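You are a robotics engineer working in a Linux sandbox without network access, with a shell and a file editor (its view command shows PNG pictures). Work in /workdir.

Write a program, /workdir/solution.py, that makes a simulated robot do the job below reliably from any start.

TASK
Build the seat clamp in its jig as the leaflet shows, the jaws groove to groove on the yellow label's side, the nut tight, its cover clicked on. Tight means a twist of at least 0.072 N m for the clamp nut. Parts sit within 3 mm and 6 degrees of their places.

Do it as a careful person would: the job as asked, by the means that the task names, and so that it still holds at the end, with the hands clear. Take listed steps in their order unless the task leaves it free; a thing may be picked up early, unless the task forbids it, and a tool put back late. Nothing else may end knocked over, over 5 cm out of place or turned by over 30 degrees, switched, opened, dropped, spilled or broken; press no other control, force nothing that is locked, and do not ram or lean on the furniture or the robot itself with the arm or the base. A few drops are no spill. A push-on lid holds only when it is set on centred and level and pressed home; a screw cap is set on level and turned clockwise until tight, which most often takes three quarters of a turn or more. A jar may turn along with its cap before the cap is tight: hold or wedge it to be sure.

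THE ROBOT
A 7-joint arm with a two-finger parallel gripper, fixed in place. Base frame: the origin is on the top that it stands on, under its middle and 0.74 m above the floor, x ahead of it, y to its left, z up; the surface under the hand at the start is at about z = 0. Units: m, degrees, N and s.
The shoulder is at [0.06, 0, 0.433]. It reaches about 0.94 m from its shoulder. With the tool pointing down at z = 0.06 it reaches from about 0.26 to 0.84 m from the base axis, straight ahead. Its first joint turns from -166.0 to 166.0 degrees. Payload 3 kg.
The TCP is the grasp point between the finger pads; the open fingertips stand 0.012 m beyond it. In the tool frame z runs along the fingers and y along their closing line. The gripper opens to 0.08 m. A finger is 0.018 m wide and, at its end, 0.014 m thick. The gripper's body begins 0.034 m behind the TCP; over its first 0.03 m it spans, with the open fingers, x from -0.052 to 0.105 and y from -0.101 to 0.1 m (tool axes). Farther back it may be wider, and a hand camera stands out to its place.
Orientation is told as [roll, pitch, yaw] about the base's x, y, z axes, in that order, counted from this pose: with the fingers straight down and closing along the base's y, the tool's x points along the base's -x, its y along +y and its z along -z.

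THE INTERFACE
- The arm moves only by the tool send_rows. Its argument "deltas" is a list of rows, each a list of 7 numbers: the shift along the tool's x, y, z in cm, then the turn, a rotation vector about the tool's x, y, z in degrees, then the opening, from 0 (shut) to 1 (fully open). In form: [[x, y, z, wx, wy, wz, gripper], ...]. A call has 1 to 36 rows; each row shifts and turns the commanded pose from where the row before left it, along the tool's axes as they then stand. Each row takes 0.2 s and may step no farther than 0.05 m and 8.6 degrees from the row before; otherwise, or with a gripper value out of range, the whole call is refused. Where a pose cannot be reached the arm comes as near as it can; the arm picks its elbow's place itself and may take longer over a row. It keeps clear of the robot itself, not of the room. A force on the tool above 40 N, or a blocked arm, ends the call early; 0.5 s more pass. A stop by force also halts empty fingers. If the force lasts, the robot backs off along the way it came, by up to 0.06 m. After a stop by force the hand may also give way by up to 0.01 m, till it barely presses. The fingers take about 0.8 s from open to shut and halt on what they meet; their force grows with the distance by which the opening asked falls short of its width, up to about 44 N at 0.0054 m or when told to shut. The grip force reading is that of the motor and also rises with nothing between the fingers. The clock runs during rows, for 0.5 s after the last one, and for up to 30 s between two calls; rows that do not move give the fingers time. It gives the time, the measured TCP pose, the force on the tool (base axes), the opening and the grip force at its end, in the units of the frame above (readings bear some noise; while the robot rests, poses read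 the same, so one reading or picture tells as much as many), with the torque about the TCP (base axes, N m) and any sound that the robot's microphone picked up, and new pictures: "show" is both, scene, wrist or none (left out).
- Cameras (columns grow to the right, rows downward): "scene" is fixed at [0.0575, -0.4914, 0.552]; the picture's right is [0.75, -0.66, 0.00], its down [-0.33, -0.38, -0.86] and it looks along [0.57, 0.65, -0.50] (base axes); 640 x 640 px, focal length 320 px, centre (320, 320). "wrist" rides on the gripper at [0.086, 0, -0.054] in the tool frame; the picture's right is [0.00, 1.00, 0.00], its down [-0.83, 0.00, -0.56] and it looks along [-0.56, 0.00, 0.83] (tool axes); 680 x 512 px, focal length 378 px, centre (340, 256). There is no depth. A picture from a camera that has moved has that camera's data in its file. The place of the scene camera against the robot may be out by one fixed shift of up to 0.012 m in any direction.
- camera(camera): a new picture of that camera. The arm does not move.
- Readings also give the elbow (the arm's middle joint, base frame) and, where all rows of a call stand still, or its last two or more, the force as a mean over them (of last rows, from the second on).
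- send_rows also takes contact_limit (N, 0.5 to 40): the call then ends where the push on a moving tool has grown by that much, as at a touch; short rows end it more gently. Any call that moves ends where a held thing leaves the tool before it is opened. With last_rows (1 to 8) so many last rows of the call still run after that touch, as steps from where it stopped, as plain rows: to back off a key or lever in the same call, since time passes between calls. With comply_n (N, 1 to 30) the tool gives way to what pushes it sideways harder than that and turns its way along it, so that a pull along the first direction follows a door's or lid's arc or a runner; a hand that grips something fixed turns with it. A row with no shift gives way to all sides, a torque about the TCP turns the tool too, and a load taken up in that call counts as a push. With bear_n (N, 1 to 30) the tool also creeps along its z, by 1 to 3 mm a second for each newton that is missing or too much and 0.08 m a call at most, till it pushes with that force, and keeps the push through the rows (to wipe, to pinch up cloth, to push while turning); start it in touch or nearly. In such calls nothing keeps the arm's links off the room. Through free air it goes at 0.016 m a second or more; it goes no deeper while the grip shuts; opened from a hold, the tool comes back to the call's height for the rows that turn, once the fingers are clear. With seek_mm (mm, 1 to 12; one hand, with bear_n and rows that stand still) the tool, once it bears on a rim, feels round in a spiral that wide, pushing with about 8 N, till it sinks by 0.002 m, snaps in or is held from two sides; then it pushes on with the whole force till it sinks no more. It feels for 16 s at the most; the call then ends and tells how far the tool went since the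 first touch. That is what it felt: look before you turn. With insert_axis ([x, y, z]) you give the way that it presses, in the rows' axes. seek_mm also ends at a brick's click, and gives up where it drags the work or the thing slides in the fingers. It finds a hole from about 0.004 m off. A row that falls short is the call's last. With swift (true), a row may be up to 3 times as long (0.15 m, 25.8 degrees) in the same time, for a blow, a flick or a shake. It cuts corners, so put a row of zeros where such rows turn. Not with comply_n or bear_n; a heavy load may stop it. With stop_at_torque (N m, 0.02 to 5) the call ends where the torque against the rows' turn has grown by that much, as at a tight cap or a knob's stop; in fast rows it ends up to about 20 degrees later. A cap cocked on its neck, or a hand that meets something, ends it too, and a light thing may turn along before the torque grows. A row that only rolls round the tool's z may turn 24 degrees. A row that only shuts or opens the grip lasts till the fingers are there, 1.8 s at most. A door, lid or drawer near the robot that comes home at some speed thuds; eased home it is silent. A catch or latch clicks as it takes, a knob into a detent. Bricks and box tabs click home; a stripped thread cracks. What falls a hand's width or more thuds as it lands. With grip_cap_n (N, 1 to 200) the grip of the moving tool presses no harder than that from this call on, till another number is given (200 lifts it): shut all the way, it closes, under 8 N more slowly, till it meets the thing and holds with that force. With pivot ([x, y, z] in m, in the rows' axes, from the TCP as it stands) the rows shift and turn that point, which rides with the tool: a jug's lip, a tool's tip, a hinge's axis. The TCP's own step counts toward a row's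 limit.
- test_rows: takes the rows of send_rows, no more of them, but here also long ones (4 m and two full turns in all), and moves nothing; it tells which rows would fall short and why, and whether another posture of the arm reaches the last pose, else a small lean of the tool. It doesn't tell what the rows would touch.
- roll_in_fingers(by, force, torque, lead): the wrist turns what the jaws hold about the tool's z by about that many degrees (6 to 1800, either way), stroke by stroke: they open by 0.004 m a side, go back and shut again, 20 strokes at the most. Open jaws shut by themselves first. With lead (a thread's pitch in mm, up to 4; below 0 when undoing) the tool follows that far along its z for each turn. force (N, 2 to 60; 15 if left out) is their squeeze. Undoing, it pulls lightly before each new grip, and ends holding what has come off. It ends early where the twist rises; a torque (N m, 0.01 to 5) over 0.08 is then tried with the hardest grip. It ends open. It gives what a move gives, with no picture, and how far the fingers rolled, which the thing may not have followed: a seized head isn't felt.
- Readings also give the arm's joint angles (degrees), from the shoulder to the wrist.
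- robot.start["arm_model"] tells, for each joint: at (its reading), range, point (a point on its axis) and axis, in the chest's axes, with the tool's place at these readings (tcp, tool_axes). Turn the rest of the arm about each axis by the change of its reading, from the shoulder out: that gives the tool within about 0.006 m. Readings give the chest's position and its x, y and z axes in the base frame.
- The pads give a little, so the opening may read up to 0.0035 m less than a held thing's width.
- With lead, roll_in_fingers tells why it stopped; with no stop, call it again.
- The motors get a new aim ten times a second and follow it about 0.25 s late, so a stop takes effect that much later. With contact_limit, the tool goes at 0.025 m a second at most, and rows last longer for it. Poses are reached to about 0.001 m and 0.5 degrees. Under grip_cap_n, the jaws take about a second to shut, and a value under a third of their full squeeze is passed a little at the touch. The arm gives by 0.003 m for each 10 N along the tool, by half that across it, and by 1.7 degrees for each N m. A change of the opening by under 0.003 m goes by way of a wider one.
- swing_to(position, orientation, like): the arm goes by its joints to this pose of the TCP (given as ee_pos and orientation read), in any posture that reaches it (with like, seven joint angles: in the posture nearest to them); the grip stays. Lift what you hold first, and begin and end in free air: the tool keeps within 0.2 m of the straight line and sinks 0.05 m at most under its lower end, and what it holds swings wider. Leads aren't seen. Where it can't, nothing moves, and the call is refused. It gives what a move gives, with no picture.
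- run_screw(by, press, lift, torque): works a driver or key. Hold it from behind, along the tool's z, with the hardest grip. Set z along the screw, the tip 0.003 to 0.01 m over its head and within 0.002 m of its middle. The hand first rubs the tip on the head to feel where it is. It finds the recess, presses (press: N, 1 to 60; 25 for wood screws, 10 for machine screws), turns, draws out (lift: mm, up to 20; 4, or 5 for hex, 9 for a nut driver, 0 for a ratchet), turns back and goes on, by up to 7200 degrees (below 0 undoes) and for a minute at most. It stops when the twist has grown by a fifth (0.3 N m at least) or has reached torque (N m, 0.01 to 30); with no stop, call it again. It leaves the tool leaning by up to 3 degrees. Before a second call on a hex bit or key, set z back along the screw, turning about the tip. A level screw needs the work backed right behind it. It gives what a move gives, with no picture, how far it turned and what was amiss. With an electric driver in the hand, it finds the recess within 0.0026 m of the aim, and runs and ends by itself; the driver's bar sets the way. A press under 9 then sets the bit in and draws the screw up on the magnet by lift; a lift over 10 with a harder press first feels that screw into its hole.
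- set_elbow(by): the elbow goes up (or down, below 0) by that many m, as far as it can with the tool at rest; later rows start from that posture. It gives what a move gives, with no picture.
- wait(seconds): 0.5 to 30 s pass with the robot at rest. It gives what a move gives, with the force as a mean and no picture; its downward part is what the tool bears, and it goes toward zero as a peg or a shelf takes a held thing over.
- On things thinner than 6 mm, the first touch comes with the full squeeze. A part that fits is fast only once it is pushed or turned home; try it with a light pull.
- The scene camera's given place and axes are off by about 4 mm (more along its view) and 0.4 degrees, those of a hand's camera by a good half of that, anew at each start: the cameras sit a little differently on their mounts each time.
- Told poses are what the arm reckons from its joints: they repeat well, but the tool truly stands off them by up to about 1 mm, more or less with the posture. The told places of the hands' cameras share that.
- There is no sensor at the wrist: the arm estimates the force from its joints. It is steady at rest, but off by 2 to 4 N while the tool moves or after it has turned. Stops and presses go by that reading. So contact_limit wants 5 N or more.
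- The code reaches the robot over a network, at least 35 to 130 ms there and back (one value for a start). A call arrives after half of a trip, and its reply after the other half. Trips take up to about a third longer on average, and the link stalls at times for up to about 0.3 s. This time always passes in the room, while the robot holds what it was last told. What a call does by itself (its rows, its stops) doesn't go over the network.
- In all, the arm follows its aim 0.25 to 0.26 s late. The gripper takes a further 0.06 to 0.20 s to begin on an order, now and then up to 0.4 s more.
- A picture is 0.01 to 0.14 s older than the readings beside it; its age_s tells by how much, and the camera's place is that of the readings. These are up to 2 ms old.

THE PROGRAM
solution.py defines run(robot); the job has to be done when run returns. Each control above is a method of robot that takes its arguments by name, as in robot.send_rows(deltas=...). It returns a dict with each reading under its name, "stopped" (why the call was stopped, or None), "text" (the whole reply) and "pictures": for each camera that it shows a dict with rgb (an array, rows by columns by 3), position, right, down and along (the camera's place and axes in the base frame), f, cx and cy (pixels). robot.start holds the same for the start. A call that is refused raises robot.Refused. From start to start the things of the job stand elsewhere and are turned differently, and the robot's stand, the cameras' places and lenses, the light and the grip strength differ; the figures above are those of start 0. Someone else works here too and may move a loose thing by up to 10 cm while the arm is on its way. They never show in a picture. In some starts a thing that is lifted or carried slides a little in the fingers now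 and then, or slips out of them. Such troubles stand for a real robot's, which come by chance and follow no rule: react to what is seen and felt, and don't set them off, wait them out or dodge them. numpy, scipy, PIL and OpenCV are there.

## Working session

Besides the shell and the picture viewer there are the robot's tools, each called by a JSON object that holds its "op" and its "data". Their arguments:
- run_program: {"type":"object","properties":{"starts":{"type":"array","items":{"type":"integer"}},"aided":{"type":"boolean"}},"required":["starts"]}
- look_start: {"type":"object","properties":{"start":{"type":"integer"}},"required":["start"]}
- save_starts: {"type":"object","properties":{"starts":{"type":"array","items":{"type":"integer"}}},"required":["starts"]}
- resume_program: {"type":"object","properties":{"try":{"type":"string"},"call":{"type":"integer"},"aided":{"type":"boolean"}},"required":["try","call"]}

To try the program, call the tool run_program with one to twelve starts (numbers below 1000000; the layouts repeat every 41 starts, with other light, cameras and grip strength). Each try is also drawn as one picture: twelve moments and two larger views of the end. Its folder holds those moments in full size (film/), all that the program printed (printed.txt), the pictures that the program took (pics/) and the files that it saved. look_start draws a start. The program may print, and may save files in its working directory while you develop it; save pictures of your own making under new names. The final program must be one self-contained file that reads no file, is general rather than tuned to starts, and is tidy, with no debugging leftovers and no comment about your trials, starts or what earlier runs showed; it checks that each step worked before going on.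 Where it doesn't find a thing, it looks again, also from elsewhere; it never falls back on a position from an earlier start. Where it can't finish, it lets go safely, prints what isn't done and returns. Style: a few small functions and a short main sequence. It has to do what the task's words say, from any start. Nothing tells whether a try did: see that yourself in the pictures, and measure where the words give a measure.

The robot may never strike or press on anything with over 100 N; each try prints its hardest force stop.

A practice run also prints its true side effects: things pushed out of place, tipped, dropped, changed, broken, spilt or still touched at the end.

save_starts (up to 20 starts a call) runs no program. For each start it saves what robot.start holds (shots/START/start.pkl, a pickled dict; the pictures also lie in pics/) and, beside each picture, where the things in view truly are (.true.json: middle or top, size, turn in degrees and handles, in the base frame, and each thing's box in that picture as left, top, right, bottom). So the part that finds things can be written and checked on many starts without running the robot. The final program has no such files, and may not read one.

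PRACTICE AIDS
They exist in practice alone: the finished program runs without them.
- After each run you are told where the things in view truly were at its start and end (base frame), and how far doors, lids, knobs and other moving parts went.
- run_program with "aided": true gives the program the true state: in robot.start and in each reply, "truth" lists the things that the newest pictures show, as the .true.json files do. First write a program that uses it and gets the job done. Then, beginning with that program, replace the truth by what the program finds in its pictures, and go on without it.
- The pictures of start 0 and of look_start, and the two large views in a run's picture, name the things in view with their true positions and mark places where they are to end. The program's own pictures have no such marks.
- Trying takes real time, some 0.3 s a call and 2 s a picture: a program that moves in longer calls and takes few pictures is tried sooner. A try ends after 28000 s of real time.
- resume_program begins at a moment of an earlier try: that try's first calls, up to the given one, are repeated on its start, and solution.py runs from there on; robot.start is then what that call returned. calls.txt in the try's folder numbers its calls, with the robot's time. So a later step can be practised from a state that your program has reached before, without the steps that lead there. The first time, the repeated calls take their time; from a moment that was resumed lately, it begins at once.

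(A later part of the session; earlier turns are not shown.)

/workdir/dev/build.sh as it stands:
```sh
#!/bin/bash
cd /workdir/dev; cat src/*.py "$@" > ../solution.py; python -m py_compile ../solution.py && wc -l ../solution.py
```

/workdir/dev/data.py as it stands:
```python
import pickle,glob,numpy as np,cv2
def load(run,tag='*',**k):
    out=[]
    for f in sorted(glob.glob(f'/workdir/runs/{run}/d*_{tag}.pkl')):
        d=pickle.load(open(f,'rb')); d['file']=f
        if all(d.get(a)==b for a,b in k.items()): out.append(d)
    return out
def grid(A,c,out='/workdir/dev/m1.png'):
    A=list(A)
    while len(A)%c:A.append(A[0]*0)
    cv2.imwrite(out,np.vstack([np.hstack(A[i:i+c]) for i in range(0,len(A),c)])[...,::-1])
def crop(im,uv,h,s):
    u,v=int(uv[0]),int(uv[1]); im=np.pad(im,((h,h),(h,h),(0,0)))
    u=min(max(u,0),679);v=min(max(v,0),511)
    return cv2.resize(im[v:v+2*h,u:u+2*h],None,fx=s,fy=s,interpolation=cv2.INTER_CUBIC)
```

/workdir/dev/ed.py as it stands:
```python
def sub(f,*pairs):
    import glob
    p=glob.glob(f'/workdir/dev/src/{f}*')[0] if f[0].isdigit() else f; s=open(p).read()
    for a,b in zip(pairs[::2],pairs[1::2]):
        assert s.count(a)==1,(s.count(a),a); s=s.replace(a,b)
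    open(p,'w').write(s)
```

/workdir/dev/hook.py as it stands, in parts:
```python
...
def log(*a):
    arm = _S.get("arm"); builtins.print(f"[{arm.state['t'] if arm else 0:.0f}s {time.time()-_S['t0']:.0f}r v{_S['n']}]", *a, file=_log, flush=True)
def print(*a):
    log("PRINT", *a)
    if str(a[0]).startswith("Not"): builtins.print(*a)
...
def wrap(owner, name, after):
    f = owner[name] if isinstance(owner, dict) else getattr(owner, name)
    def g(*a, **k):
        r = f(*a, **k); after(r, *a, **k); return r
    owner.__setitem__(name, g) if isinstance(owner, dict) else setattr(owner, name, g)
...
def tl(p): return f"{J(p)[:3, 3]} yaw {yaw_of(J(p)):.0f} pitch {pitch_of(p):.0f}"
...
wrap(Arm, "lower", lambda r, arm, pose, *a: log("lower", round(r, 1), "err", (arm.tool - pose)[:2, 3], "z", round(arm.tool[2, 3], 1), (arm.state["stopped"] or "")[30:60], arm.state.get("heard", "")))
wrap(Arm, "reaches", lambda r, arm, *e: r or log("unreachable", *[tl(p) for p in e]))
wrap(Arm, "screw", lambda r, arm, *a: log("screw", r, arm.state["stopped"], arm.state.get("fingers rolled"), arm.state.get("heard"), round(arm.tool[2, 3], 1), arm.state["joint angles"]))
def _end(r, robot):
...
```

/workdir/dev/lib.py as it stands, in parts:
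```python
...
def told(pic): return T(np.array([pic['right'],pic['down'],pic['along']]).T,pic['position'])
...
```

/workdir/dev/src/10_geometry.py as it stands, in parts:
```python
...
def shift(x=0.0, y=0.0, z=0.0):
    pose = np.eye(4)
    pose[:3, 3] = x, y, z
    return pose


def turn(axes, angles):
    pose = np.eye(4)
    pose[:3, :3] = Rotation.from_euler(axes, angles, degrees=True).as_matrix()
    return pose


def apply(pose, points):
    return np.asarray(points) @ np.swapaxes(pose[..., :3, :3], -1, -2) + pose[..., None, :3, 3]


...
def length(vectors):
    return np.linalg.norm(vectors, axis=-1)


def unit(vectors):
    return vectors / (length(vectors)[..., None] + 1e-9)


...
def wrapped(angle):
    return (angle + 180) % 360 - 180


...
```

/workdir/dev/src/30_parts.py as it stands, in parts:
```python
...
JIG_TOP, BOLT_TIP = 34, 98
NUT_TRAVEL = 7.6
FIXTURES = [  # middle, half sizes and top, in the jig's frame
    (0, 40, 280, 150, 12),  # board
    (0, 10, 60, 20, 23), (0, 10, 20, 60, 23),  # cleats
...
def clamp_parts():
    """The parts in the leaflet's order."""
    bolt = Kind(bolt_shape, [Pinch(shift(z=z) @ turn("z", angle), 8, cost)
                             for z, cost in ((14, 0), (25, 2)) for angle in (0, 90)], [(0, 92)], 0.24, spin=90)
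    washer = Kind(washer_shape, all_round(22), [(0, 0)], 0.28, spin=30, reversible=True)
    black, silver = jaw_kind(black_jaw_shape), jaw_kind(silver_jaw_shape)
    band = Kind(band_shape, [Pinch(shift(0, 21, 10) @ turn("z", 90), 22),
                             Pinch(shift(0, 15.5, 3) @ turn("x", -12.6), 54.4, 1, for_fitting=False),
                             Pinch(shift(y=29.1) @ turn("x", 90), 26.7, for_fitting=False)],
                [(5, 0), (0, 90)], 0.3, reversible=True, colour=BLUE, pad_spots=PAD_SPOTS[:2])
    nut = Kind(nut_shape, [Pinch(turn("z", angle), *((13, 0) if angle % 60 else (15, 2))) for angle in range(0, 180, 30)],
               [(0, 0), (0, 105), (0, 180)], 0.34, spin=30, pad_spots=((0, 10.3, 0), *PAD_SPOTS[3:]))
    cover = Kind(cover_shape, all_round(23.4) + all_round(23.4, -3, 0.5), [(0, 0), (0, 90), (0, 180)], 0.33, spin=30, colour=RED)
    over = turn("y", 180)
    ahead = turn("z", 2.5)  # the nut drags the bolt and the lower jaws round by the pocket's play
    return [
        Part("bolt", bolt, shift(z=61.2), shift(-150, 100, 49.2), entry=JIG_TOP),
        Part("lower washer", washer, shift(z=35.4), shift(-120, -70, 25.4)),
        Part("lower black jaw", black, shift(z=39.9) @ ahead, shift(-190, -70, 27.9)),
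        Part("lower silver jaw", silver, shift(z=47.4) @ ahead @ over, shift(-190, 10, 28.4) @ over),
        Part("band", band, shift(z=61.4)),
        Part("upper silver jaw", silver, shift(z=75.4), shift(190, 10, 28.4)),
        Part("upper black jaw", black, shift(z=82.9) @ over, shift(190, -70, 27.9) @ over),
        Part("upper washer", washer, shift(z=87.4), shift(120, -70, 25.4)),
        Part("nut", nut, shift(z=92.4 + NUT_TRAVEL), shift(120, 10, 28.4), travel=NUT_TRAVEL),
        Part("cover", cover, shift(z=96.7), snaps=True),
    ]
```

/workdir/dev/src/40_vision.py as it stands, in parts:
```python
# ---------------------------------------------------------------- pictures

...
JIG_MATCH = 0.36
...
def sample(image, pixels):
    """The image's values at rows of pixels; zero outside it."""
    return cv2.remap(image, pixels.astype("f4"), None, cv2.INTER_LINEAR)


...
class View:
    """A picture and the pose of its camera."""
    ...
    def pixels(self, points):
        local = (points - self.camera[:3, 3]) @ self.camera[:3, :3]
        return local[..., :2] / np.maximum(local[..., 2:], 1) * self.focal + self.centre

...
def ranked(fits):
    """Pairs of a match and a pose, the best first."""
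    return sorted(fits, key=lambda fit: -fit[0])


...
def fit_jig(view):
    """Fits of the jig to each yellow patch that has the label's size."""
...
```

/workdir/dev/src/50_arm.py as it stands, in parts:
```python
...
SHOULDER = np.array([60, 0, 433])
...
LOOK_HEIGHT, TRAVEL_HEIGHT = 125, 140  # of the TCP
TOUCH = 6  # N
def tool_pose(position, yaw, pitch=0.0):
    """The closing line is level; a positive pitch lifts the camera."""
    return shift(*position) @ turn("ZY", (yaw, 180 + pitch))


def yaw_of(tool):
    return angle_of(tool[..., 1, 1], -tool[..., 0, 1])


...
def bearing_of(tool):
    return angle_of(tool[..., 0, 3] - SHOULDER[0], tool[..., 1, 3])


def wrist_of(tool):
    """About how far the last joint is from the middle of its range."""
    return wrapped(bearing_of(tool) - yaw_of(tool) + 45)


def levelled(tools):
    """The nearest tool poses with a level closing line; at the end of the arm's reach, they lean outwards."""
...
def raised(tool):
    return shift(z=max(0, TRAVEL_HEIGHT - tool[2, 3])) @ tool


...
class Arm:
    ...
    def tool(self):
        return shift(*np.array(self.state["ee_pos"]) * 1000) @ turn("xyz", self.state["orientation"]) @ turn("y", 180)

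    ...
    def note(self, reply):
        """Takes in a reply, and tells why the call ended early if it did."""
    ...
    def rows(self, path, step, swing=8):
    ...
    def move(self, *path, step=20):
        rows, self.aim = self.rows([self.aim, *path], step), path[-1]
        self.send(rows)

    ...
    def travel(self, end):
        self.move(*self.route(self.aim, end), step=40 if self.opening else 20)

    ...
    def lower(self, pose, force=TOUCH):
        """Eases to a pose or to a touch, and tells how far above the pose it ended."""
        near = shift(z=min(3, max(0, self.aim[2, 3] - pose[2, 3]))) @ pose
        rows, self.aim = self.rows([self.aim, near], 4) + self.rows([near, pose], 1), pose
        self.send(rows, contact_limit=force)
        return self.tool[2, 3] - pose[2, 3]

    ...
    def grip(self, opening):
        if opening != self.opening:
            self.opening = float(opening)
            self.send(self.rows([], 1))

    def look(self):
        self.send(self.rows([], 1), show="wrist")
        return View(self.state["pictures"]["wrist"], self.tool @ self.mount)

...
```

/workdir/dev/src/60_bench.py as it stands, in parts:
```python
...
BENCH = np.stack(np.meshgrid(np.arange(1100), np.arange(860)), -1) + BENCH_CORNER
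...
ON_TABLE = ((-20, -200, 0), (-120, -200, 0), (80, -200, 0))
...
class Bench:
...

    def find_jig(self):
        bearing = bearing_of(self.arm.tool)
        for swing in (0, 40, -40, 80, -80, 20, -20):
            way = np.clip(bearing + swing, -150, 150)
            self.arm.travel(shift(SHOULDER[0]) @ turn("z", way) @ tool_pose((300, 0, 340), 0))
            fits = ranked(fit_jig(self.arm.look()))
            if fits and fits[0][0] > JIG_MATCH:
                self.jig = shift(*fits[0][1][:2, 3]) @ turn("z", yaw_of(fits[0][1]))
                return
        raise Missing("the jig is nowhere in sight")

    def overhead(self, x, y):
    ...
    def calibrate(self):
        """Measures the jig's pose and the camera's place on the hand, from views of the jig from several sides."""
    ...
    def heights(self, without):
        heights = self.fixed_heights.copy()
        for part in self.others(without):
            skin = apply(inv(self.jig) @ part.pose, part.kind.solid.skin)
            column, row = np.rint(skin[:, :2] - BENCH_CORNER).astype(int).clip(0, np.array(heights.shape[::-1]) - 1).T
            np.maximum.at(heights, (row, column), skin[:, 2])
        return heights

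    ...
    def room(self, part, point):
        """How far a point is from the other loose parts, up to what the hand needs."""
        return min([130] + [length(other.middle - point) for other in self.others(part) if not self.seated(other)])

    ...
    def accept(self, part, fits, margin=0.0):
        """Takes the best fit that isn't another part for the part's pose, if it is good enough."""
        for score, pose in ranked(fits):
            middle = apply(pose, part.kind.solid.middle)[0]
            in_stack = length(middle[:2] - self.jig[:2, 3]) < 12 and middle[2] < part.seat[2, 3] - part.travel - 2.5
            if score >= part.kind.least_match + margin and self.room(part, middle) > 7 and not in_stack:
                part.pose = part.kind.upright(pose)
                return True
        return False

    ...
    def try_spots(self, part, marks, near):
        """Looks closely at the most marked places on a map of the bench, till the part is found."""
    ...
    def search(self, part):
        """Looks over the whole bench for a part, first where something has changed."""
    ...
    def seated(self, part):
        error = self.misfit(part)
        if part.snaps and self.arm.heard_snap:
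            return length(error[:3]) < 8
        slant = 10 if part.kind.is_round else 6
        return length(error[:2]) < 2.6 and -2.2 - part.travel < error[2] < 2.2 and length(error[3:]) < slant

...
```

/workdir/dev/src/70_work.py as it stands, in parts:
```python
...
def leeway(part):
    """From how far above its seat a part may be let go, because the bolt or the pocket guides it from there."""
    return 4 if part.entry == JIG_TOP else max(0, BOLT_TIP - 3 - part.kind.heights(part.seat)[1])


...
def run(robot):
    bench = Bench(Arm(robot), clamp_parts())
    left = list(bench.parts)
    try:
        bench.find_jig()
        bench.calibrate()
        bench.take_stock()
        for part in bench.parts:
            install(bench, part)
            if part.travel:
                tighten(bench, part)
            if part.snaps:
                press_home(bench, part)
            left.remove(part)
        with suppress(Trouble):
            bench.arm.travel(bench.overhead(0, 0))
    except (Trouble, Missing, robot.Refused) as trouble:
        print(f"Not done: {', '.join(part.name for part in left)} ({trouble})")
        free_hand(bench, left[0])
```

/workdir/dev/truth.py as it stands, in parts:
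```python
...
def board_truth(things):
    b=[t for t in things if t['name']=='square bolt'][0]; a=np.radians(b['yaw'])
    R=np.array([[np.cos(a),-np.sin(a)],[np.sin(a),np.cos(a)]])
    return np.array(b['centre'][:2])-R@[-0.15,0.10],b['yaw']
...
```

```bash
cd /workdir/dev; python - <<'E'
from ed import sub
sub('50','''def raised(tool):
    return shift(z=max(0, TRAVEL_HEIGHT - tool[2, 3])) @ tool
''','''def raised(tool):
    """The pose above this one that is at travelling height and within easy reach."""
    outward = tool[:2, 3] - SHOULDER[:2]
    change = unit(outward) * np.clip(length(outward), 330, 730) - outward
    return shift(*change, max(0, TRAVEL_HEIGHT - tool[2, 3])) @ tool


def way_up(tool):
    return [shift(z=max(0, CLEAR_HEIGHT - tool[2, 3])) @ tool, raised(tool)]
''','LOOK_HEIGHT, TRAVEL_HEIGHT = 125, 140','CLEAR_HEIGHT, LOOK_HEIGHT, TRAVEL_HEIGHT = 60, 125, 140',
'''        up, over = raised(start), raised(end)
        wrist = wrist_of(start)
''','''        up, over, wrist = raised(start)[:3, 3], raised(end)[:3, 3], wrist_of(start)
''','''        swing = wrapped(bearing_of(end) - bearing_of(start)) - wrist_of(end) + wrist
        across = [tool_pose(up[:3, 3] * (1 - share) + over[:3, 3] * share, yaw_of(start) + swing * share)
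                  for share in np.linspace(0, 1, 2 + int(abs(swing) / 150)) if abs(swing) > 25]
        return [up, *across, over, end]
''','''        sweep = wrapped(bearing_of(end) - bearing_of(start))
        swing = sweep - wrist_of(end) + wrist
        shares = np.linspace(0, 1, 2 + int(max(abs(swing) / 150, abs(sweep) / 40)))
        across = [raised(tool_pose(up + share * (over - up), yaw_of(start) + share * swing)) for share in shares]
        return [*way_up(start), *(across if abs(swing) > 25 else across[1:-1]), *way_up(end)[::-1], end]
''','self.move(raised(self.aim))','self.move(*way_up(self.aim))',
'''    def rise(self):''','''    def feel_for_hole(self):
        """Rubs the held part round on a rim till it sinks, and tells how far it did."""
        start = self.tool
        self.note(self.robot.send_rows(deltas=self.rows([], 1) * 3, bear_n=TOUCH, seek_mm=2,
                                       insert_axis=(-start[2, :3]).tolist()))
        self.aim = self.tool
        return start[2, 3] - self.aim[2, 3]

    def rise(self):''')
sub('70','''        if short < leeway(part) + 1.8 or arm.heard_snap:''','''        if part.entry == JIG_TOP and short > leeway(part):
            short -= arm.feel_for_hole()
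        if short < leeway(part) + 1.8 or arm.heard_snap:''',
'''    arm.lower(shift(z=-0.5) @ tool)
    arm.grip(opening)
    part.pose = end
''','''    arm.lower(shift(z=0.7) @ tool)
    part.pose = end
    arm.grip(opening)
''','''    arm.grip(grasp.opening)
    arm.travel(shift(z=30) @ levelled(part.pose @ grasp.pose))
''','''    part.failed_grips.append(part.pose @ grasp.pose)
    arm.grip(grasp.opening)
    arm.travel(shift(z=30) @ levelled(part.pose @ grasp.pose))
''','''    part.failed_grips.append(tool)
''','')
sub('30','[(0, 92)], 0.24','[(0, 92), (0, 0)], 0.24')
sub('60','''            if part.pose is None and not self.try_spots(part, maps[..., part.kind.colour], self.jig[:3, 3]):
                self.search(part)
''','''            if part.pose is None:
                self.try_spots(part, maps[..., part.kind.colour], self.jig[:3, 3])
''')
E
cd ../runs; for s in 017_start0 017_start1 018_start3 018_start12 022_start2 022_start7 022_start8 022_start17 022_start20 022_start6 022_start37; do echo "== $s"; grep -E "accept .*(jaw|band|bolt)" $s/log.txt | grep -E "\] \[ ?-?[0-3]\.[0-9 ] +-?[0-3]\.[0-9 ] " | sed -E 's/.*accept ([a-z ]+) \[.*misfit \[(.*)\] ERR.*tyaw (.*)/\2 \3/' | awk '{printf "%s/%s  ", $4, $5}'; echo; grep -A14 END $s/log.txt | grep -E "jaw|band|bolt|jig" | awk '{printf "%s:%s  ", $4, $(NF-1)}'; echo; done
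```

```text
== 017_start0
0.3/0  0.3/0  -0.2/-180  0.3/0  -0.1/0  1./-180  
square:-3  black:-3  silver:178  post:0  silver:-1  black:179  clamp:0  
== 017_start1
0.4/0  0.2/0  0.2/-180  0.4/0  -0.4/0  -0.1/-180  
square:-3  black:-3  silver:177  post:2  silver:0  black:179  clamp:0  
== 018_start3
0.5/-0  0.1/0  0.4/-180  -0.6/-1  -0.2/-0  0.3/-180  
square:-4  black:-5  silver:175  post:-1  silver:-1  black:179  clamp:0  
== 018_start12
0.8/-0  0./-0  0./180  -0.5/-0  -0.2/-0  -0.5/-179  
square:-3  black:-3  silver:177  post:0  silver:0  black:180  clamp:0  
== 022_start2
-0.2/0  -1.6/1  6.1/176  1.8/-179  -0.2/0  -0.8/0  0.8/-180  
square:-4  black:-2  silver:175  post:0  silver:-1  black:178  clamp:0  
== 022_start7
0.3/0  -2.7/-1  3.1/-180  2.5/2  -0.6/0  0.1/-180  
square:-4  black:-4  silver:176  post:0  silver:-4  black:176  clamp:0  
== 022_start8
0.9/0  0.1/3  0.6/-178  -0.2/-0  -0.9/0  0.6/179  
square:-2  black:0  silver:-180  post:1  silver:-1  black:179  clamp:0  
== 022_start17
0.8/0  -1.7/1  2.7/-180  0.1/0  -0.4/0  0.7/-180  
square:-3  black:-2  silver:178  post:0  silver:-1  black:179  clamp:0  
== 022_start20
0.7/90  0.5/3  3.3/179  0.1/-0  -1./-1  0.9/180  
square:87  black:0  silver:176  post:1  silver:0  black:180  clamp:0  
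== 022_start6
1.2/-0  -0.9/2  2.3/-179  0.4/-0  -0.7/-0  2./177  
square:-3  black:-2  silver:178  post:0  silver:-1  black:177  clamp:0  
== 022_start37
1.1/0  -2.2/-0  2.2/-179  1.2/1  -0.7/-0  -0.3/180  
square:-3  black:-3  silver:178  post:1  silver:-1  black:179  clamp:0  
```

```bash
cd /workdir/dev; cat > yw.py <<'E'
import sys,glob,pickle,re,numpy as np
for run in sys.argv[1:]:
  for dd in sorted(glob.glob(f'/workdir/runs/{run}')):
    print('==',dd[14:]); last={}; ev={}
    for l in open(dd+'/log.txt'):
        m=re.search(r' v(\d+)\] (plan [a-z ]+|screw \w+)',l)
        if m: ev[int(m[1])]=m[2]
    cur=''
    for f in sorted(glob.glob(dd+'/v*.pkl')):
        d=pickle.load(open(f,'rb')); n=int(f[-7:-4]); cur=ev.get(n-1,cur)
        j=[t for t in d['truth'] if t['name']=='clamp jig']
        if not j or d['jig'] is None or d['width']<70: continue
        row={}
        for t in d['truth']:
            p=np.linalg.inv(d['jig'])@np.r_[np.array(t['centre'])*1000,1]
            if np.hypot(*p[:2])<20 and any(k in t['name'] for k in('jaw','bolt','band')):
                row[t['name'][:2]+('2' if p[2]>70 else '')]=int((t['yaw']-j[0]['yaw']+45)%90-45)
        ch={k:v for k,v in row.items() if last.get(k)!=v}; last.update(row)
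        if ch: print(f'   v{n} {cur[:22]}',ch)
E
python yw.py 022_start2 022_start7 022_start20; grep screw ../runs/022_start{2,7}/log.txt | cut -c1-250
```

```text
== 022_start2
   v20 plan bolt w  {'sq': 0}
   v34 plan lower black jaw w {'bl': 1}
   v41 plan lower silver jaw  {'bl': 0, 'si': -4}
   v46 plan lower silver jaw  {'sq': 2, 'bl': 3, 'si': 1}
   v56 plan band w  {'sq': 1, 'bl': 2, 'si': 0, 'po': 0}
   v63 plan upper silver jaw  {'si2': 0}
   v70 plan upper black jaw w {'bl2': 0}
   v84 plan nut w  {'sq': 0}
   v86 screw False {'sq': -4, 'bl': -2, 'si': -4, 'po': -1, 'si2': -1, 'bl2': -1}
   v88 screw False {'po': 0, 'si2': 0, 'bl2': 0}
   v90 screw True {'bl': -3, 'si': -5, 'po': -1, 'si2': -1, 'bl2': -2}
   v97 plan cover w  {'bl': -2, 'po': 0}
== 022_start7
   v18 plan bolt w  {'sq': 0}
   v32 plan lower black jaw w {'bl': -1}
   v39 plan lower silver jaw  {'si': 0}
   v46 plan band w  {'bl': 0, 'po': 2}
   v53 plan upper silver jaw  {'bl': -1, 'si': -1, 'si2': 0}
   v60 plan upper black jaw w {'bl2': 0}
   v76 screw False {'sq': -4, 'bl': -4, 'si': -4, 'po': 0, 'si2': -3, 'bl2': -3}
   v80 screw True {'si2': -4, 'bl2': -4}
== 022_start20
   v18 plan bolt w  {'sq': 0}
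   v32 plan lower black jaw w {'bl': 3}
   v39 plan lower silver jaw  {'si': -1}
   v46 plan band w  {'po': 0}
   v53 plan upper silver jaw  {'si2': -1}
   v60 plan upper black jaw w {'si2': 0, 'bl2': 0}
   v74 plan nut w  {'bl': 2, 'si': -2}
   v76 screw False {'sq': -3, 'bl': -1, 'si': -5, 'po': -1, 'si2': -2, 'bl2': -2}
   v78 screw False {'po': 0, 'si2': -1, 'bl2': -1}
   v80 screw True {'sq': -4, 'bl': -2, 'si': -6, 'bl2': -2}
   v87 plan cover w  {'sq': -3, 'bl': 0, 'si': -4, 'po': 1, 'si2': 0, 'bl2': 0}
../runs/022_start2/log.txt:[606s 1005r v85] screw False None None None 107.8 [50.6, 28.9, -20.8, 142.0, 43.2, 15.3, 95.8]
../runs/022_start2/log.txt:[674s 1183r v87] screw False None None None 105.4 [47.1, 28.8, -17.7, 142.1, 42.7, 13.4, 95.6]
../runs/022_start2/log.txt:[738s 1335r v89] screw True None None None 102.6 [31.3, 27.3, -5.8, 144.1, 17.8, 9.2, 30.6]
../runs/022_start7/log.txt:[547s 910r v75] screw False None None None 107.6 [53.8, 32.9, -13.7, 130.7, 23.5, 19.1, 95.9]
../runs/022_start7/log.txt:[618s 1102r v77] screw False None None None 103.9 [53.8, 33.5, -13.6, 130.3, 26.6, 19.0, 93.7]
../runs/022_start7/log.txt:[680s 1240r v79] screw True None None None 102.9 [22.4, 33.3, 11.3, 131.0, -20.2, 17.1, -25.5]
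```

```bash
cd /workdir/runs; cat 01[78]_*/log.txt 022_*/log.txt | grep -E "accept " | grep -E "\] \[ ?-?[0-3]\.[0-9 ] +-?[0-3]\.[0-9 ] " | python -c "
import sys,re,collections,numpy as np
np.set_printoptions(precision=1,suppress=True)
R=collections.defaultdict(list)
for l in sys.stdin:
    m=re.search(r'accept ([a-z ]+) \[.*?\] \[(.*?)\] misfit \[(.*?)\]',l)
    if m: p=np.array(m[2].split(),float); e=np.array(m[3].split(),float); R[m[1]].append([np.hypot(*p[:2]),e[0],np.hypot(*e[1:3]),e[3]])
for k,v in R.items(): v=np.array(v); print(k,len(v),v.min(0),v.max(0))
"; grep -h -B1 -A1 snap 022_*/log.txt | grep -v "accept\|hold" | cut -c1-200 | head -20
```

```text
bolt 20 [ 0.  -1.3  0.1 -0.2] [ 0.7 -0.3  0.7  1.9]
lower washer 20 [0.1 0.1 0.1 0. ] [1.  1.  0.8 0. ]
lower black jaw 20 [ 0.1 -0.1  0.1 -3.3] [0.9 0.6 1.4 0.6]
lower silver jaw 21 [ 0.1 -0.8  0.1 -1.8] [1.1 0.4 2.  6.1]
band 16 [ 0.1 -0.7  0.1 -0.8] [1.2 0.5 1.1 2.5]
upper silver jaw 16 [ 0.1 -0.2  0.1 -1.8] [1.1 0.8 1.6 0. ]
upper black jaw 16 [ 0.  -0.6  0.3 -0.7] [1.5 0.4 2.4 2. ]
upper washer 16 [ 0.1 -0.4  0.6  0. ] [1.2 0.6 1.6 0. ]
nut 57 [ 0.1 -8.   0.5  0. ] [0.9 0.4 2.1 0. ]
cover 12 [ 0.1 -0.2  0.1 -0. ] [ 0.8  1.5  1.2 -0. ]
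[718s 1281r v86] lower 2.7 err [0.2 0.1] z 104.0  snap
--
[783s 1407r v96] lower 2.6 err [ 0.1 -0.1] z 103.2  snap
--
[722s 1256r v86] lower 2.4 err [0.3 0.4] z 103.7  snap
--
[890s 1530r v99] lower 2.4 err [-0.3  0.8] z 104.8  snap
--
[947s 1625r v112] lower 5.6 err [0.2 0.4] z 115.7  snap
[951s 1631r v112] END
--
[735s 1327r v86] lower 2.5 err [0.2 0.2] z 103.9  snap
--
[783s 1376r v92] lower 1.9 err [ 1.  -0.1] z 103.8  snap
```

```bash
cd /workdir/dev; ls ../shots | wc -l; ls ../shots/19 ../shots/19/pics; cat > lay2.py <<'E'
from lib import *
import json
ims=[]
for s in range(40):
    try: st=pickle.load(open(f'/workdir/shots/{s}/start.pkl','rb'))
    except: continue
    tr=[]
    for f in glob.glob(f'/workdir/shots/{s}/pics/*.true.json'):
        t=json.load(open(f)); tr+= t if isinstance(t,list) else t.get('things',[])
    j=[t for t in tr if t['name']=='clamp jig'][0]
    c=np.array(j['centre'])*1000; jig=shift(c[0],c[1])@turn('z',j['yaw'])@shift(0,-10)
    pic=st['pictures']['scene']; v=View(pic,told(pic))
    pts=apply(jig,np.dstack([BENCH,np.zeros(BENCH.shape[:2])])[::5,::5])
    im=sample(v.rgb,v.pixels(pts)).copy()
    for x,y,z in ON_TABLE: cv2.circle(im,((x+540)//5,(y+460)//5),3,(255,0,255),1)
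    b=inv(jig)@[60,0,0,1]; cv2.circle(im,(int(b[0]+540)//5,int(b[1]+460)//5),5,(0,255,0),1)
    im=im[::-1].copy(); cv2.putText(im,str(s),(3,14),0,0.5,(255,255,0)); ims.append(im)
grid(ims,7)
E
python lay2.py
```

```text
40
../shots/19:
pics
start.pkl

../shots/19/pics:
000_scene.json
000_scene.png
000_scene.true.json
000_wrist.json
000_wrist.png
000_wrist.true.jsonTraceback (most recent call last):
  File "/workdir/dev/lay2.py", line 10, in <module>
    j=[t for t in tr if t['name']=='clamp jig'][0]
      ~~~~~~~~~~~~~~~~~~~~~~~~~~~~~~~~~~~~~~~~~^^^
IndexError: list index out of range
```

View /workdir/dev/m1.png

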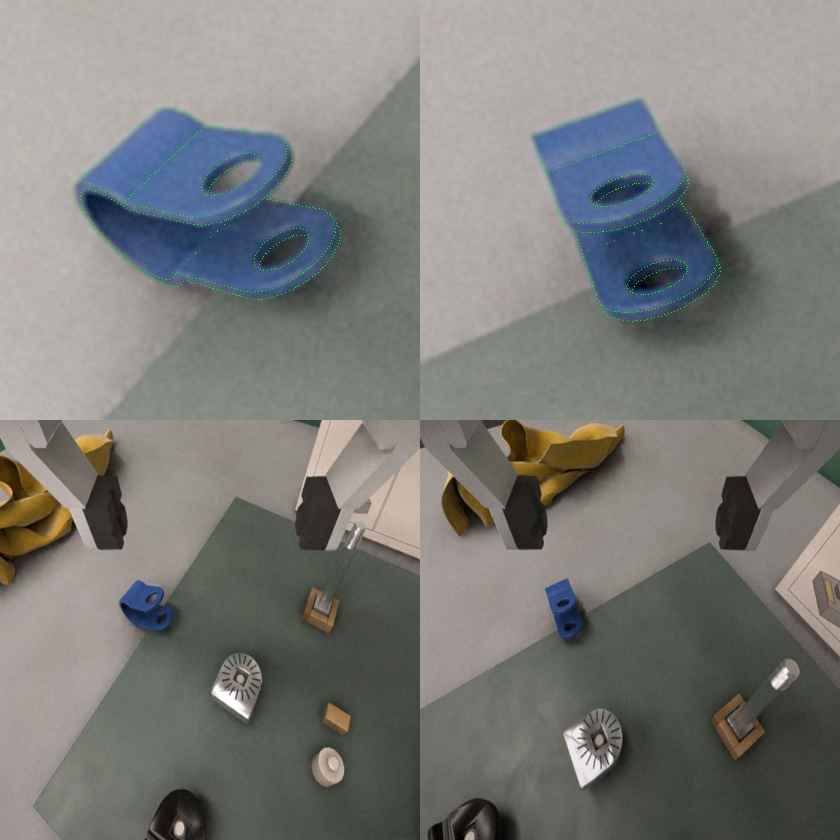

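```bash
cd /workdir/dev; head -c 300 ../shots/19/pics/000_scene.true.json; echo; cat truth.py | head -30
```

```text
{"time_s": 0.0, "things": [{"name": "square bolt", "centre": [0.718, 0.201, 0.049], "size": [0.013, 0.013, 0.074], "yaw": -135.0, "tilt": 0, "foot_top_z": [0.012, 0.086], "box": [169, 379, 181, 405]}, {"name": "washer", "centre": [0.576, 0.3, 0.025], "size": [0.022, 0.021, 0.002], "yaw": -135.0, "ti
import json,numpy as np,glob,cv2,pickle
def board_truth(things):
    b=[t for t in things if t['name']=='square bolt'][0]; a=np.radians(b['yaw'])
    R=np.array([[np.cos(a),-np.sin(a)],[np.sin(a),np.cos(a)]])
    return np.array(b['centre'][:2])-R@[-0.15,0.10],b['yaw']
def start_truth(i): return json.load(open(f'/workdir/shots/{i}/pics/000_scene.true.json'))['things']
```

```bash
cd /workdir/dev; python - <<'E'
from ed import sub
sub('lay2.py',"""    j=[t for t in tr if t['name']=='clamp jig'][0]
    c=np.array(j['centre'])*1000; jig=shift(c[0],c[1])@turn('z',j['yaw'])@shift(0,-10)
""","""    from truth import board_truth
    c,y=board_truth(tr); jig=shift(*c*1000)@turn('z',y)
""")
E
python lay2.py
```

```text
(no output)
```

View /workdir/dev/m1.png

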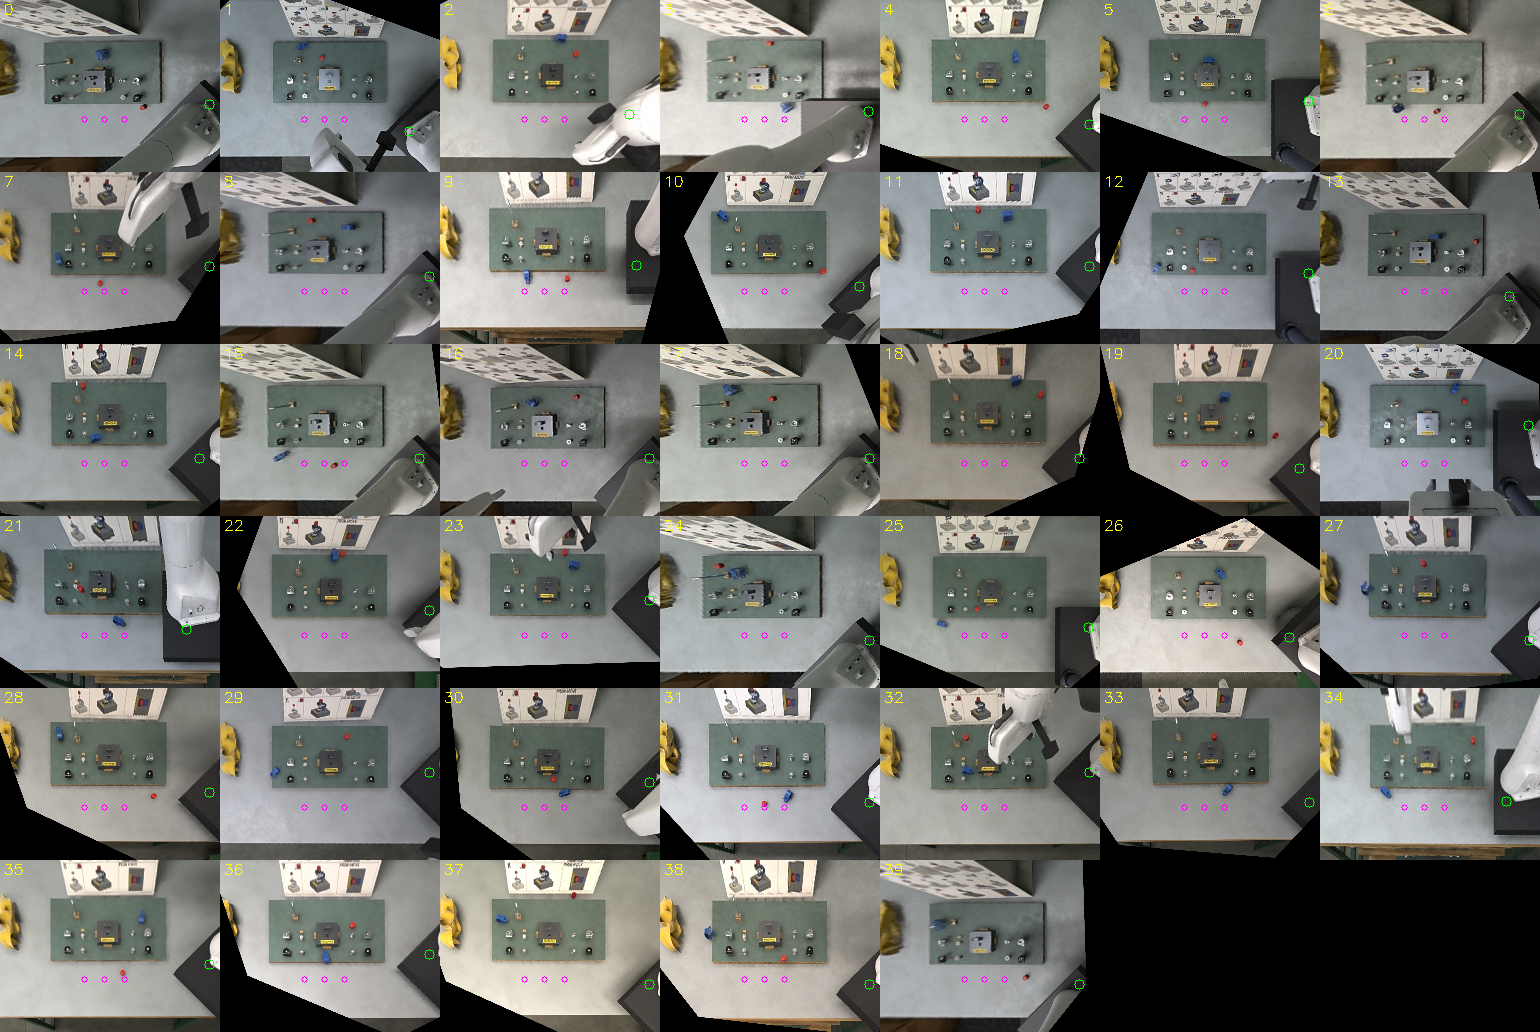

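```bash
cd /workdir/dev; python - <<'E'
from ed import sub
sub('60','slant = 10 if part.kind.is_round else 6','slant = 10 if part.kind.is_round else 5',
'''            if score >= part.kind.least_match + margin and self.room(part, middle) > 7 and not in_stack:
''','''            sunken = part.kind.heights(pose)[0] < -3
            if score >= part.kind.least_match + margin and self.room(part, middle) > 7 and not (in_stack or sunken):
''',
'''    def find_jig(self):
        bearing = bearing_of(self.arm.tool)
        for swing in (0, 40, -40, 80, -80, 20, -20):
            way = np.clip(bearing + swing, -150, 150)
            self.arm.travel(shift(SHOULDER[0]) @ turn("z", way) @ tool_pose((300, 0, 340), 0))
            fits = ranked(fit_jig(self.arm.look()))
            if fits and fits[0][0] > JIG_MATCH:
                self.jig = shift(*fits[0][1][:2, 3]) @ turn("z", yaw_of(fits[0][1]))
                return
''','''    def find_jig(self):
        """Looks round from high up till the jig is in sight, and measures it."""
        for way in np.clip(bearing_of(self.arm.tool) + np.array([0, 40, -40, 80, -80, 20, -20]), -150, 150):
            with suppress(Trouble):
                self.arm.travel(shift(SHOULDER[0]) @ turn("z", way) @ tool_pose((300, 0, 340), 0))
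                fits = ranked(fit_jig(self.arm.look()))
                if fits and fits[0][0] > JIG_MATCH:
                    self.jig = shift(*fits[0][1][:2, 3]) @ turn("z", yaw_of(fits[0][1]))
                    self.calibrate()
                    return
''')
sub('70','''        bench.calibrate()
''','','''        if short < leeway(part) + 1.8 or arm.heard_snap:
''','''        if arm.heard_snap:
            arm.move(part.pose @ turn("z", POCKET_PLAY) @ inv(part.pose) @ arm.tool)
        if short < leeway(part) + 1.8 or arm.heard_snap:
''')
sub('30','''NUT_TRAVEL = 7.6
''','''NUT_TRAVEL = 7.6
POCKET_PLAY = 2.5  # the nut drags the bolt and the jaws clockwise by this angle; the cover turns them back
''','''    over = turn("y", 180)
    ahead = turn("z", 2.5)  # the nut drags the bolt and the lower jaws round by the pocket's play
''','''    over, ahead = turn("y", 180), turn("z", POCKET_PLAY)
''')
sub('hook.py','''wrap(Arm, "reaches", lambda r, arm, *e: r or log("unreachable", *[tl(p) for p in e]))
''','''wrap(Arm, "reaches", lambda r, arm, *e: r or log("unreachable", *[tl(p) for p in e], _S.pop("test", "refused")[:260]))
wrap(Arm, "__init__", lambda r, arm, robot: wrap(robot, "test_rows", lambda r, **k: _S.update(test={k: v for k, v in r.items() if k == "would fall short"}.get("would fall short").__str__())))
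wrap(Arm, "note", lambda r, arm, reply: r and "as much as was asked" not in r and log("STOP", r[:90], tl(arm.tool) if _S["bench"].jig is not None else "", reply["joint angles"], reply.get("fingers rolled", "")))
wrap(Arm, "feel_for_hole", lambda r, arm: log("seek sank", round(r, 1)))
''','''log("screw", r, arm.state["stopped"], arm.state.get("fingers rolled"), arm.state.get("heard"), round(arm.tool[2, 3], 1), arm.state["joint angles"])''','''log("screw", r, round(arm.tool[2, 3], 1))''')
E
./build.sh hook.py
```

```text
1222 ../solution.py
```

{"op": "run_program", "data": {"starts": [19,4,27,38,14,26,21,25], "aided": true}}

```text
start 19: the program ran to its end; ended at 773 s after 438 calls; force stops 0; side effects: none; picture: runs/025_start19/film.png
truly, at the start (base frame, m): square bolt middle [0.718, 0.201, 0.049], turned -135.0 degrees; washer middle [0.576, 0.3, 0.025], turned -135.0 degrees; black jaw middle [0.624, 0.351, 0.028], turned -135.0 degrees; silver jaw middle [0.681, 0.295, 0.028], turned 45.0 degrees; post band middle [0.565, 0.046, 0.024], turned -41.0 degrees; silver jaw middle [0.412, 0.026, 0.028], turned -135.0 degrees; black jaw middle [0.356, 0.083, 0.028], turned 45.0 degrees; washer middle [0.407, 0.131, 0.025], turned -135.0 degrees; clamp nut middle [0.463, 0.074, 0.028], turned -135.0 degrees; nut cover middle [0.266, -0.015, 0.007], turned 72.0 degrees; clamp jig middle [0.548, 0.159, 0.033], turned -135.0 degrees; clamp leaflet middle [0.727, -0.079, 0.133], turned -135.0 degrees; clamp work board middle [0.569, 0.138, 0.015], turned -135.0 degrees
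truly, at the end (base frame, m): black jaw middle [0.54, 0.167, 0.04], turned -138.0 degrees; silver jaw middle [0.54, 0.168, 0.047], turned 44.0 degrees; post band middle [0.552, 0.154, 0.061], turned -136.0 degrees; silver jaw middle [0.54, 0.167, 0.075], turned -137.0 degrees; black jaw middle [0.54, 0.167, 0.083], turned 43.0 degrees; nut cover middle [0.541, 0.166, 0.097], turned -162.0 degrees; clamp jig middle [0.548, 0.159, 0.033], turned -135.0 degrees; clamp work board middle [0.569, 0.138, 0.015], turned -135.0 degrees; clamp leaflet middle [0.727, -0.079, 0.133], turned -135.0 degrees

start 4: the program ran to its end; ended at 726 s after 412 calls; force stops 0; side effects: none; picture: runs/025_start4/film.png
truly, at the start (base frame, m): square bolt middle [0.753, 0.237, 0.049], turned -135.0 degrees; washer middle [0.612, 0.336, 0.025], turned -135.0 degrees; black jaw middle [0.66, 0.387, 0.028], turned -135.0 degrees; silver jaw middle [0.716, 0.33, 0.028], turned 45.0 degrees; post band middle [0.552, 0.043, 0.024], turned 54.0 degrees; silver jaw middle [0.448, 0.062, 0.028], turned -135.0 degrees; black jaw middle [0.391, 0.118, 0.028], turned 45.0 degrees; clamp nut middle [0.499, 0.11, 0.028], turned -135.0 degrees; nut cover middle [0.278, 0.096, 0.007], turned 40.0 degrees; clamp leaflet middle [0.781, -0.028, 0.133], turned -135.0 degrees
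truly, at the end (base frame, m): silver jaw middle [0.575, 0.203, 0.047], turned 44.0 degrees; post band middle [0.588, 0.191, 0.061], turned -134.0 degrees; black jaw middle [0.575, 0.203, 0.083], turned 44.0 degrees; nut cover middle [0.576, 0.202, 0.097], turned 17.0 degrees; clamp jig middle [0.583, 0.194, 0.033], turned -135.0 degrees; clamp work board middle [0.605, 0.173, 0.015], turned -135.0 degrees; clamp leaflet middle [0.781, -0.028, 0.133], turned -135.0 degrees

start 27: the program ran to its end; ended at 812 s after 442 calls; force stops 0; side effects: none; picture: runs/025_start27/film.png
truly, at the start (base frame, m): square bolt middle [0.753, 0.237, 0.049], turned -135.0 degrees; washer middle [0.612, 0.336, 0.025], turned -135.0 degrees; black jaw middle [0.66, 0.387, 0.028], turned -135.0 degrees; silver jaw middle [0.716, 0.33, 0.028], turned 45.0 degrees; post band middle [0.787, 0.396, 0.02], turned -28.0 degrees; silver jaw middle [0.448, 0.061, 0.028], turned -135.0 degrees; black jaw middle [0.391, 0.118, 0.028], turned 45.0 degrees; washer middle [0.442, 0.166, 0.025], turned -135.0 degrees; clamp nut middle [0.499, 0.109, 0.028], turned -135.0 degrees; nut cover middle [0.682, 0.114, 0.019], turned -78.0 degrees; clamp jig middle [0.583, 0.194, 0.033], turned -135.0 degrees; clamp work board middle [0.605, 0.173, 0.015], turned -135.0 degrees; clamp leaflet middle [0.799, -0.021, 0.133], turned -135.0 degrees
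truly, at the end (base frame, m): black jaw middle [0.575, 0.203, 0.04], turned -138.0 degrees; silver jaw middle [0.575, 0.203, 0.047], turned 44.0 degrees; post band middle [0.588, 0.19, 0.061], turned -134.0 degrees; silver jaw middle [0.575, 0.203, 0.075], turned -135.0 degrees; black jaw middle [0.575, 0.203, 0.083], turned 45.0 degrees; nut cover middle [0.576, 0.202, 0.097], turned -129.0 degrees; clamp jig middle [0.584, 0.194, 0.033], turned -135.0 degrees; clamp work board middle [0.605, 0.173, 0.015], turned -135.0 degrees; clamp leaflet middle [0.799, -0.021, 0.133], turned -135.0 degrees

start 38: the program ran to its end; ended at 799 s after 434 calls; force stops 0; side effects: none; picture: runs/025_start38/film.png
truly, at the start (base frame, m): square bolt middle [0.753, 0.237, 0.049], turned -135.0 degrees; washer middle [0.612, 0.336, 0.025], turned -135.0 degrees; black jaw middle [0.66, 0.387, 0.028], turned -135.0 degrees; silver jaw middle [0.716, 0.33, 0.028], turned 45.0 degrees; post band middle [0.796, 0.39, 0.019], turned -48.0 degrees; silver jaw middle [0.448, 0.061, 0.028], turned -135.0 degrees; black jaw middle [0.391, 0.118, 0.028], turned 45.0 degrees; washer middle [0.442, 0.166, 0.025], turned -135.0 degrees; clamp nut middle [0.499, 0.109, 0.028], turned -135.0 degrees; nut cover middle [0.456, 0.225, 0.019], turned -20.0 degrees; clamp jig middle [0.583, 0.194, 0.033], turned -135.0 degrees; clamp work board middle [0.605, 0.173, 0.015], turned -135.0 degrees
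truly, at the end (base frame, m): black jaw middle [0.575, 0.203, 0.04], turned -139.0 degrees; silver jaw middle [0.575, 0.203, 0.047], turned 44.0 degrees; post band middle [0.588, 0.191, 0.061], turned -134.0 degrees; silver jaw middle [0.575, 0.203, 0.075], turned -135.0 degrees; black jaw middle [0.575, 0.203, 0.083], turned 45.0 degrees; nut cover middle [0.576, 0.201, 0.097], turned -31.0 degrees; clamp jig middle [0.583, 0.194, 0.033], turned -135.0 degrees; clamp work board middle [0.605, 0.173, 0.015], turned -135.0 degrees; clamp leaflet middle [0.801, -0.023, 0.133], turned -134.0 degrees

start 14: the program ran to its end; ended at 751 s after 433 calls; force stops 0; side effects: none; picture: runs/025_start14/film.png
truly, at the start (base frame, m): square bolt middle [0.682, 0.237, 0.049], turned -135.0 degrees; washer middle [0.541, 0.336, 0.025], turned -135.0 degrees; black jaw middle [0.589, 0.387, 0.028], turned -135.0 degrees; silver jaw middle [0.646, 0.33, 0.028], turned 45.0 degrees; post band middle [0.488, 0.311, 0.024], turned -27.0 degrees; silver jaw middle [0.377, 0.061, 0.028], turned -135.0 degrees; black jaw middle [0.32, 0.118, 0.028], turned 45.0 degrees; washer middle [0.371, 0.166, 0.025], turned -135.0 degrees; clamp nut middle [0.428, 0.11, 0.028], turned -135.0 degrees; nut cover middle [0.71, 0.174, 0.019], turned 91.0 degrees; clamp leaflet middle [0.73, -0.02, 0.133], turned -134.0 degrees; clamp work board middle [0.534, 0.173, 0.015], turned -135.0 degrees; clamp jig middle [0.513, 0.194, 0.033], turned -135.0 degrees
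truly, at the end (base frame, m): silver jaw middle [0.504, 0.203, 0.047], turned 45.0 degrees; post band middle [0.517, 0.19, 0.061], turned -134.0 degrees; black jaw middle [0.505, 0.203, 0.083], turned 44.0 degrees; nut cover middle [0.506, 0.202, 0.097], turned 109.0 degrees; clamp jig middle [0.513, 0.194, 0.033], turned -135.0 degrees; clamp work board middle [0.534, 0.173, 0.015], turned -135.0 degrees; clamp leaflet middle [0.73, -0.02, 0.133], turned -134.0 degrees

start 26: the program ran to its end; ended at 788 s after 447 calls; force stops 0; side effects: none; picture: runs/025_start26/film.png
truly, at the start (base frame, m): square bolt middle [0.237, -0.612, 0.049], turned 135.0 degrees; washer middle [0.336, -0.47, 0.025], turned 135.0 degrees; black jaw middle [0.387, -0.518, 0.028], turned 135.0 degrees; silver jaw middle [0.33, -0.575, 0.028], turned -45.0 degrees; post band middle [0.086, -0.478, 0.024], turned -7.0 degrees; silver jaw middle [0.062, -0.306, 0.028], turned 135.0 degrees; black jaw middle [0.118, -0.25, 0.028], turned -45.0 degrees; washer middle [0.166, -0.3, 0.025], turned 135.0 degrees; clamp nut middle [0.11, -0.357, 0.028], turned 135.0 degrees; nut cover middle [0.252, -0.162, 0.007], turned -151.0 degrees; clamp jig middle [0.195, -0.442, 0.033], turned 135.0 degrees; clamp work board middle [0.173, -0.463, 0.015], turned 135.0 degrees
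truly, at the end (base frame, m): post band middle [0.191, -0.447, 0.061], turned 136.0 degrees; black jaw middle [0.203, -0.434, 0.083], turned -47.0 degrees; nut cover middle [0.202, -0.435, 0.097], turned 150.0 degrees; clamp jig middle [0.195, -0.442, 0.033], turned 135.0 degrees; clamp work board middle [0.173, -0.463, 0.015], turned 135.0 degrees; clamp leaflet middle [-0.009, -0.673, 0.133], turned 134.0 degrees

start 21: the program ran to its end; ended at 721 s after 412 calls; force stops 0; side effects: none; picture: runs/025_start21/film.png
truly, at the start (base frame, m): square bolt middle [0.6, -0.265, 0.049], turned -180.0 degrees; washer middle [0.57, -0.095, 0.025], turned 180.0 degrees; black jaw middle [0.64, -0.093, 0.028], turned -180.0 degrees; silver jaw middle [0.64, -0.173, 0.028], turned 0.0 degrees; post band middle [0.374, -0.011, 0.012], turned -107.0 degrees; silver jaw middle [0.26, -0.173, 0.028], turned 180.0 degrees; black jaw middle [0.26, -0.093, 0.028], turned 0.0 degrees; washer middle [0.33, -0.095, 0.025], turned 180.0 degrees; nut cover middle [0.549, -0.158, 0.019], turned 161.0 degrees; clamp jig middle [0.45, -0.175, 0.033], turned 180.0 degrees; clamp work board middle [0.45, -0.205, 0.015], turned 180.0 degrees
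truly, at the end (base frame, m): silver jaw middle [0.45, -0.163, 0.047], turned 2.0 degrees; post band middle [0.45, -0.181, 0.061], turned -178.0 degrees; silver jaw middle [0.45, -0.163, 0.075], turned -178.0 degrees; black jaw middle [0.45, -0.163, 0.083], turned 0.0 degrees; nut cover middle [0.45, -0.165, 0.097], turned 112.0 degrees; clamp jig middle [0.45, -0.175, 0.033], turned 180.0 degrees; clamp work board middle [0.45, -0.205, 0.015], turned -180.0 degrees; clamp leaflet middle [0.393, -0.483, 0.133], turned -179.0 degrees

start 25: the program ran to its end; ended at 735 s after 414 calls; force stops 0; side effects: none; picture: runs/025_start25/film.png
truly, at the start (base frame, m): square bolt middle [0.315, 0.65, 0.049], turned -90.0 degrees; washer middle [0.145, 0.62, 0.025], turned -90.0 degrees; black jaw middle [0.143, 0.69, 0.028], turned -90.0 degrees; silver jaw middle [0.223, 0.69, 0.028], turned 90.0 degrees; post band middle [0.071, 0.732, 0.012], turned -17.0 degrees; silver jaw middle [0.223, 0.31, 0.028], turned -90.0 degrees; black jaw middle [0.143, 0.31, 0.028], turned 90.0 degrees; washer middle [0.145, 0.38, 0.025], turned -90.0 degrees; clamp nut middle [0.225, 0.38, 0.028], turned -90.0 degrees; nut cover middle [0.146, 0.563, 0.019], turned 114.0 degrees; clamp leaflet middle [0.524, 0.537, 0.133], turned -90.0 degrees; clamp work board middle [0.255, 0.5, 0.015], turned -90.0 degrees; clamp jig middle [0.225, 0.5, 0.033], turned -90.0 degrees
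truly, at the end (base frame, m): silver jaw middle [0.213, 0.5, 0.047], turned 88.0 degrees; post band middle [0.231, 0.5, 0.061], turned -89.0 degrees; black jaw middle [0.213, 0.5, 0.083], turned 88.0 degrees; nut cover middle [0.215, 0.5, 0.097], turned -61.0 degrees; clamp jig middle [0.225, 0.5, 0.033], turned -90.0 degrees; clamp work board middle [0.255, 0.5, 0.015], turned -90.0 degrees; clamp leaflet middle [0.524, 0.537, 0.133], turned -90.0 degrees
```

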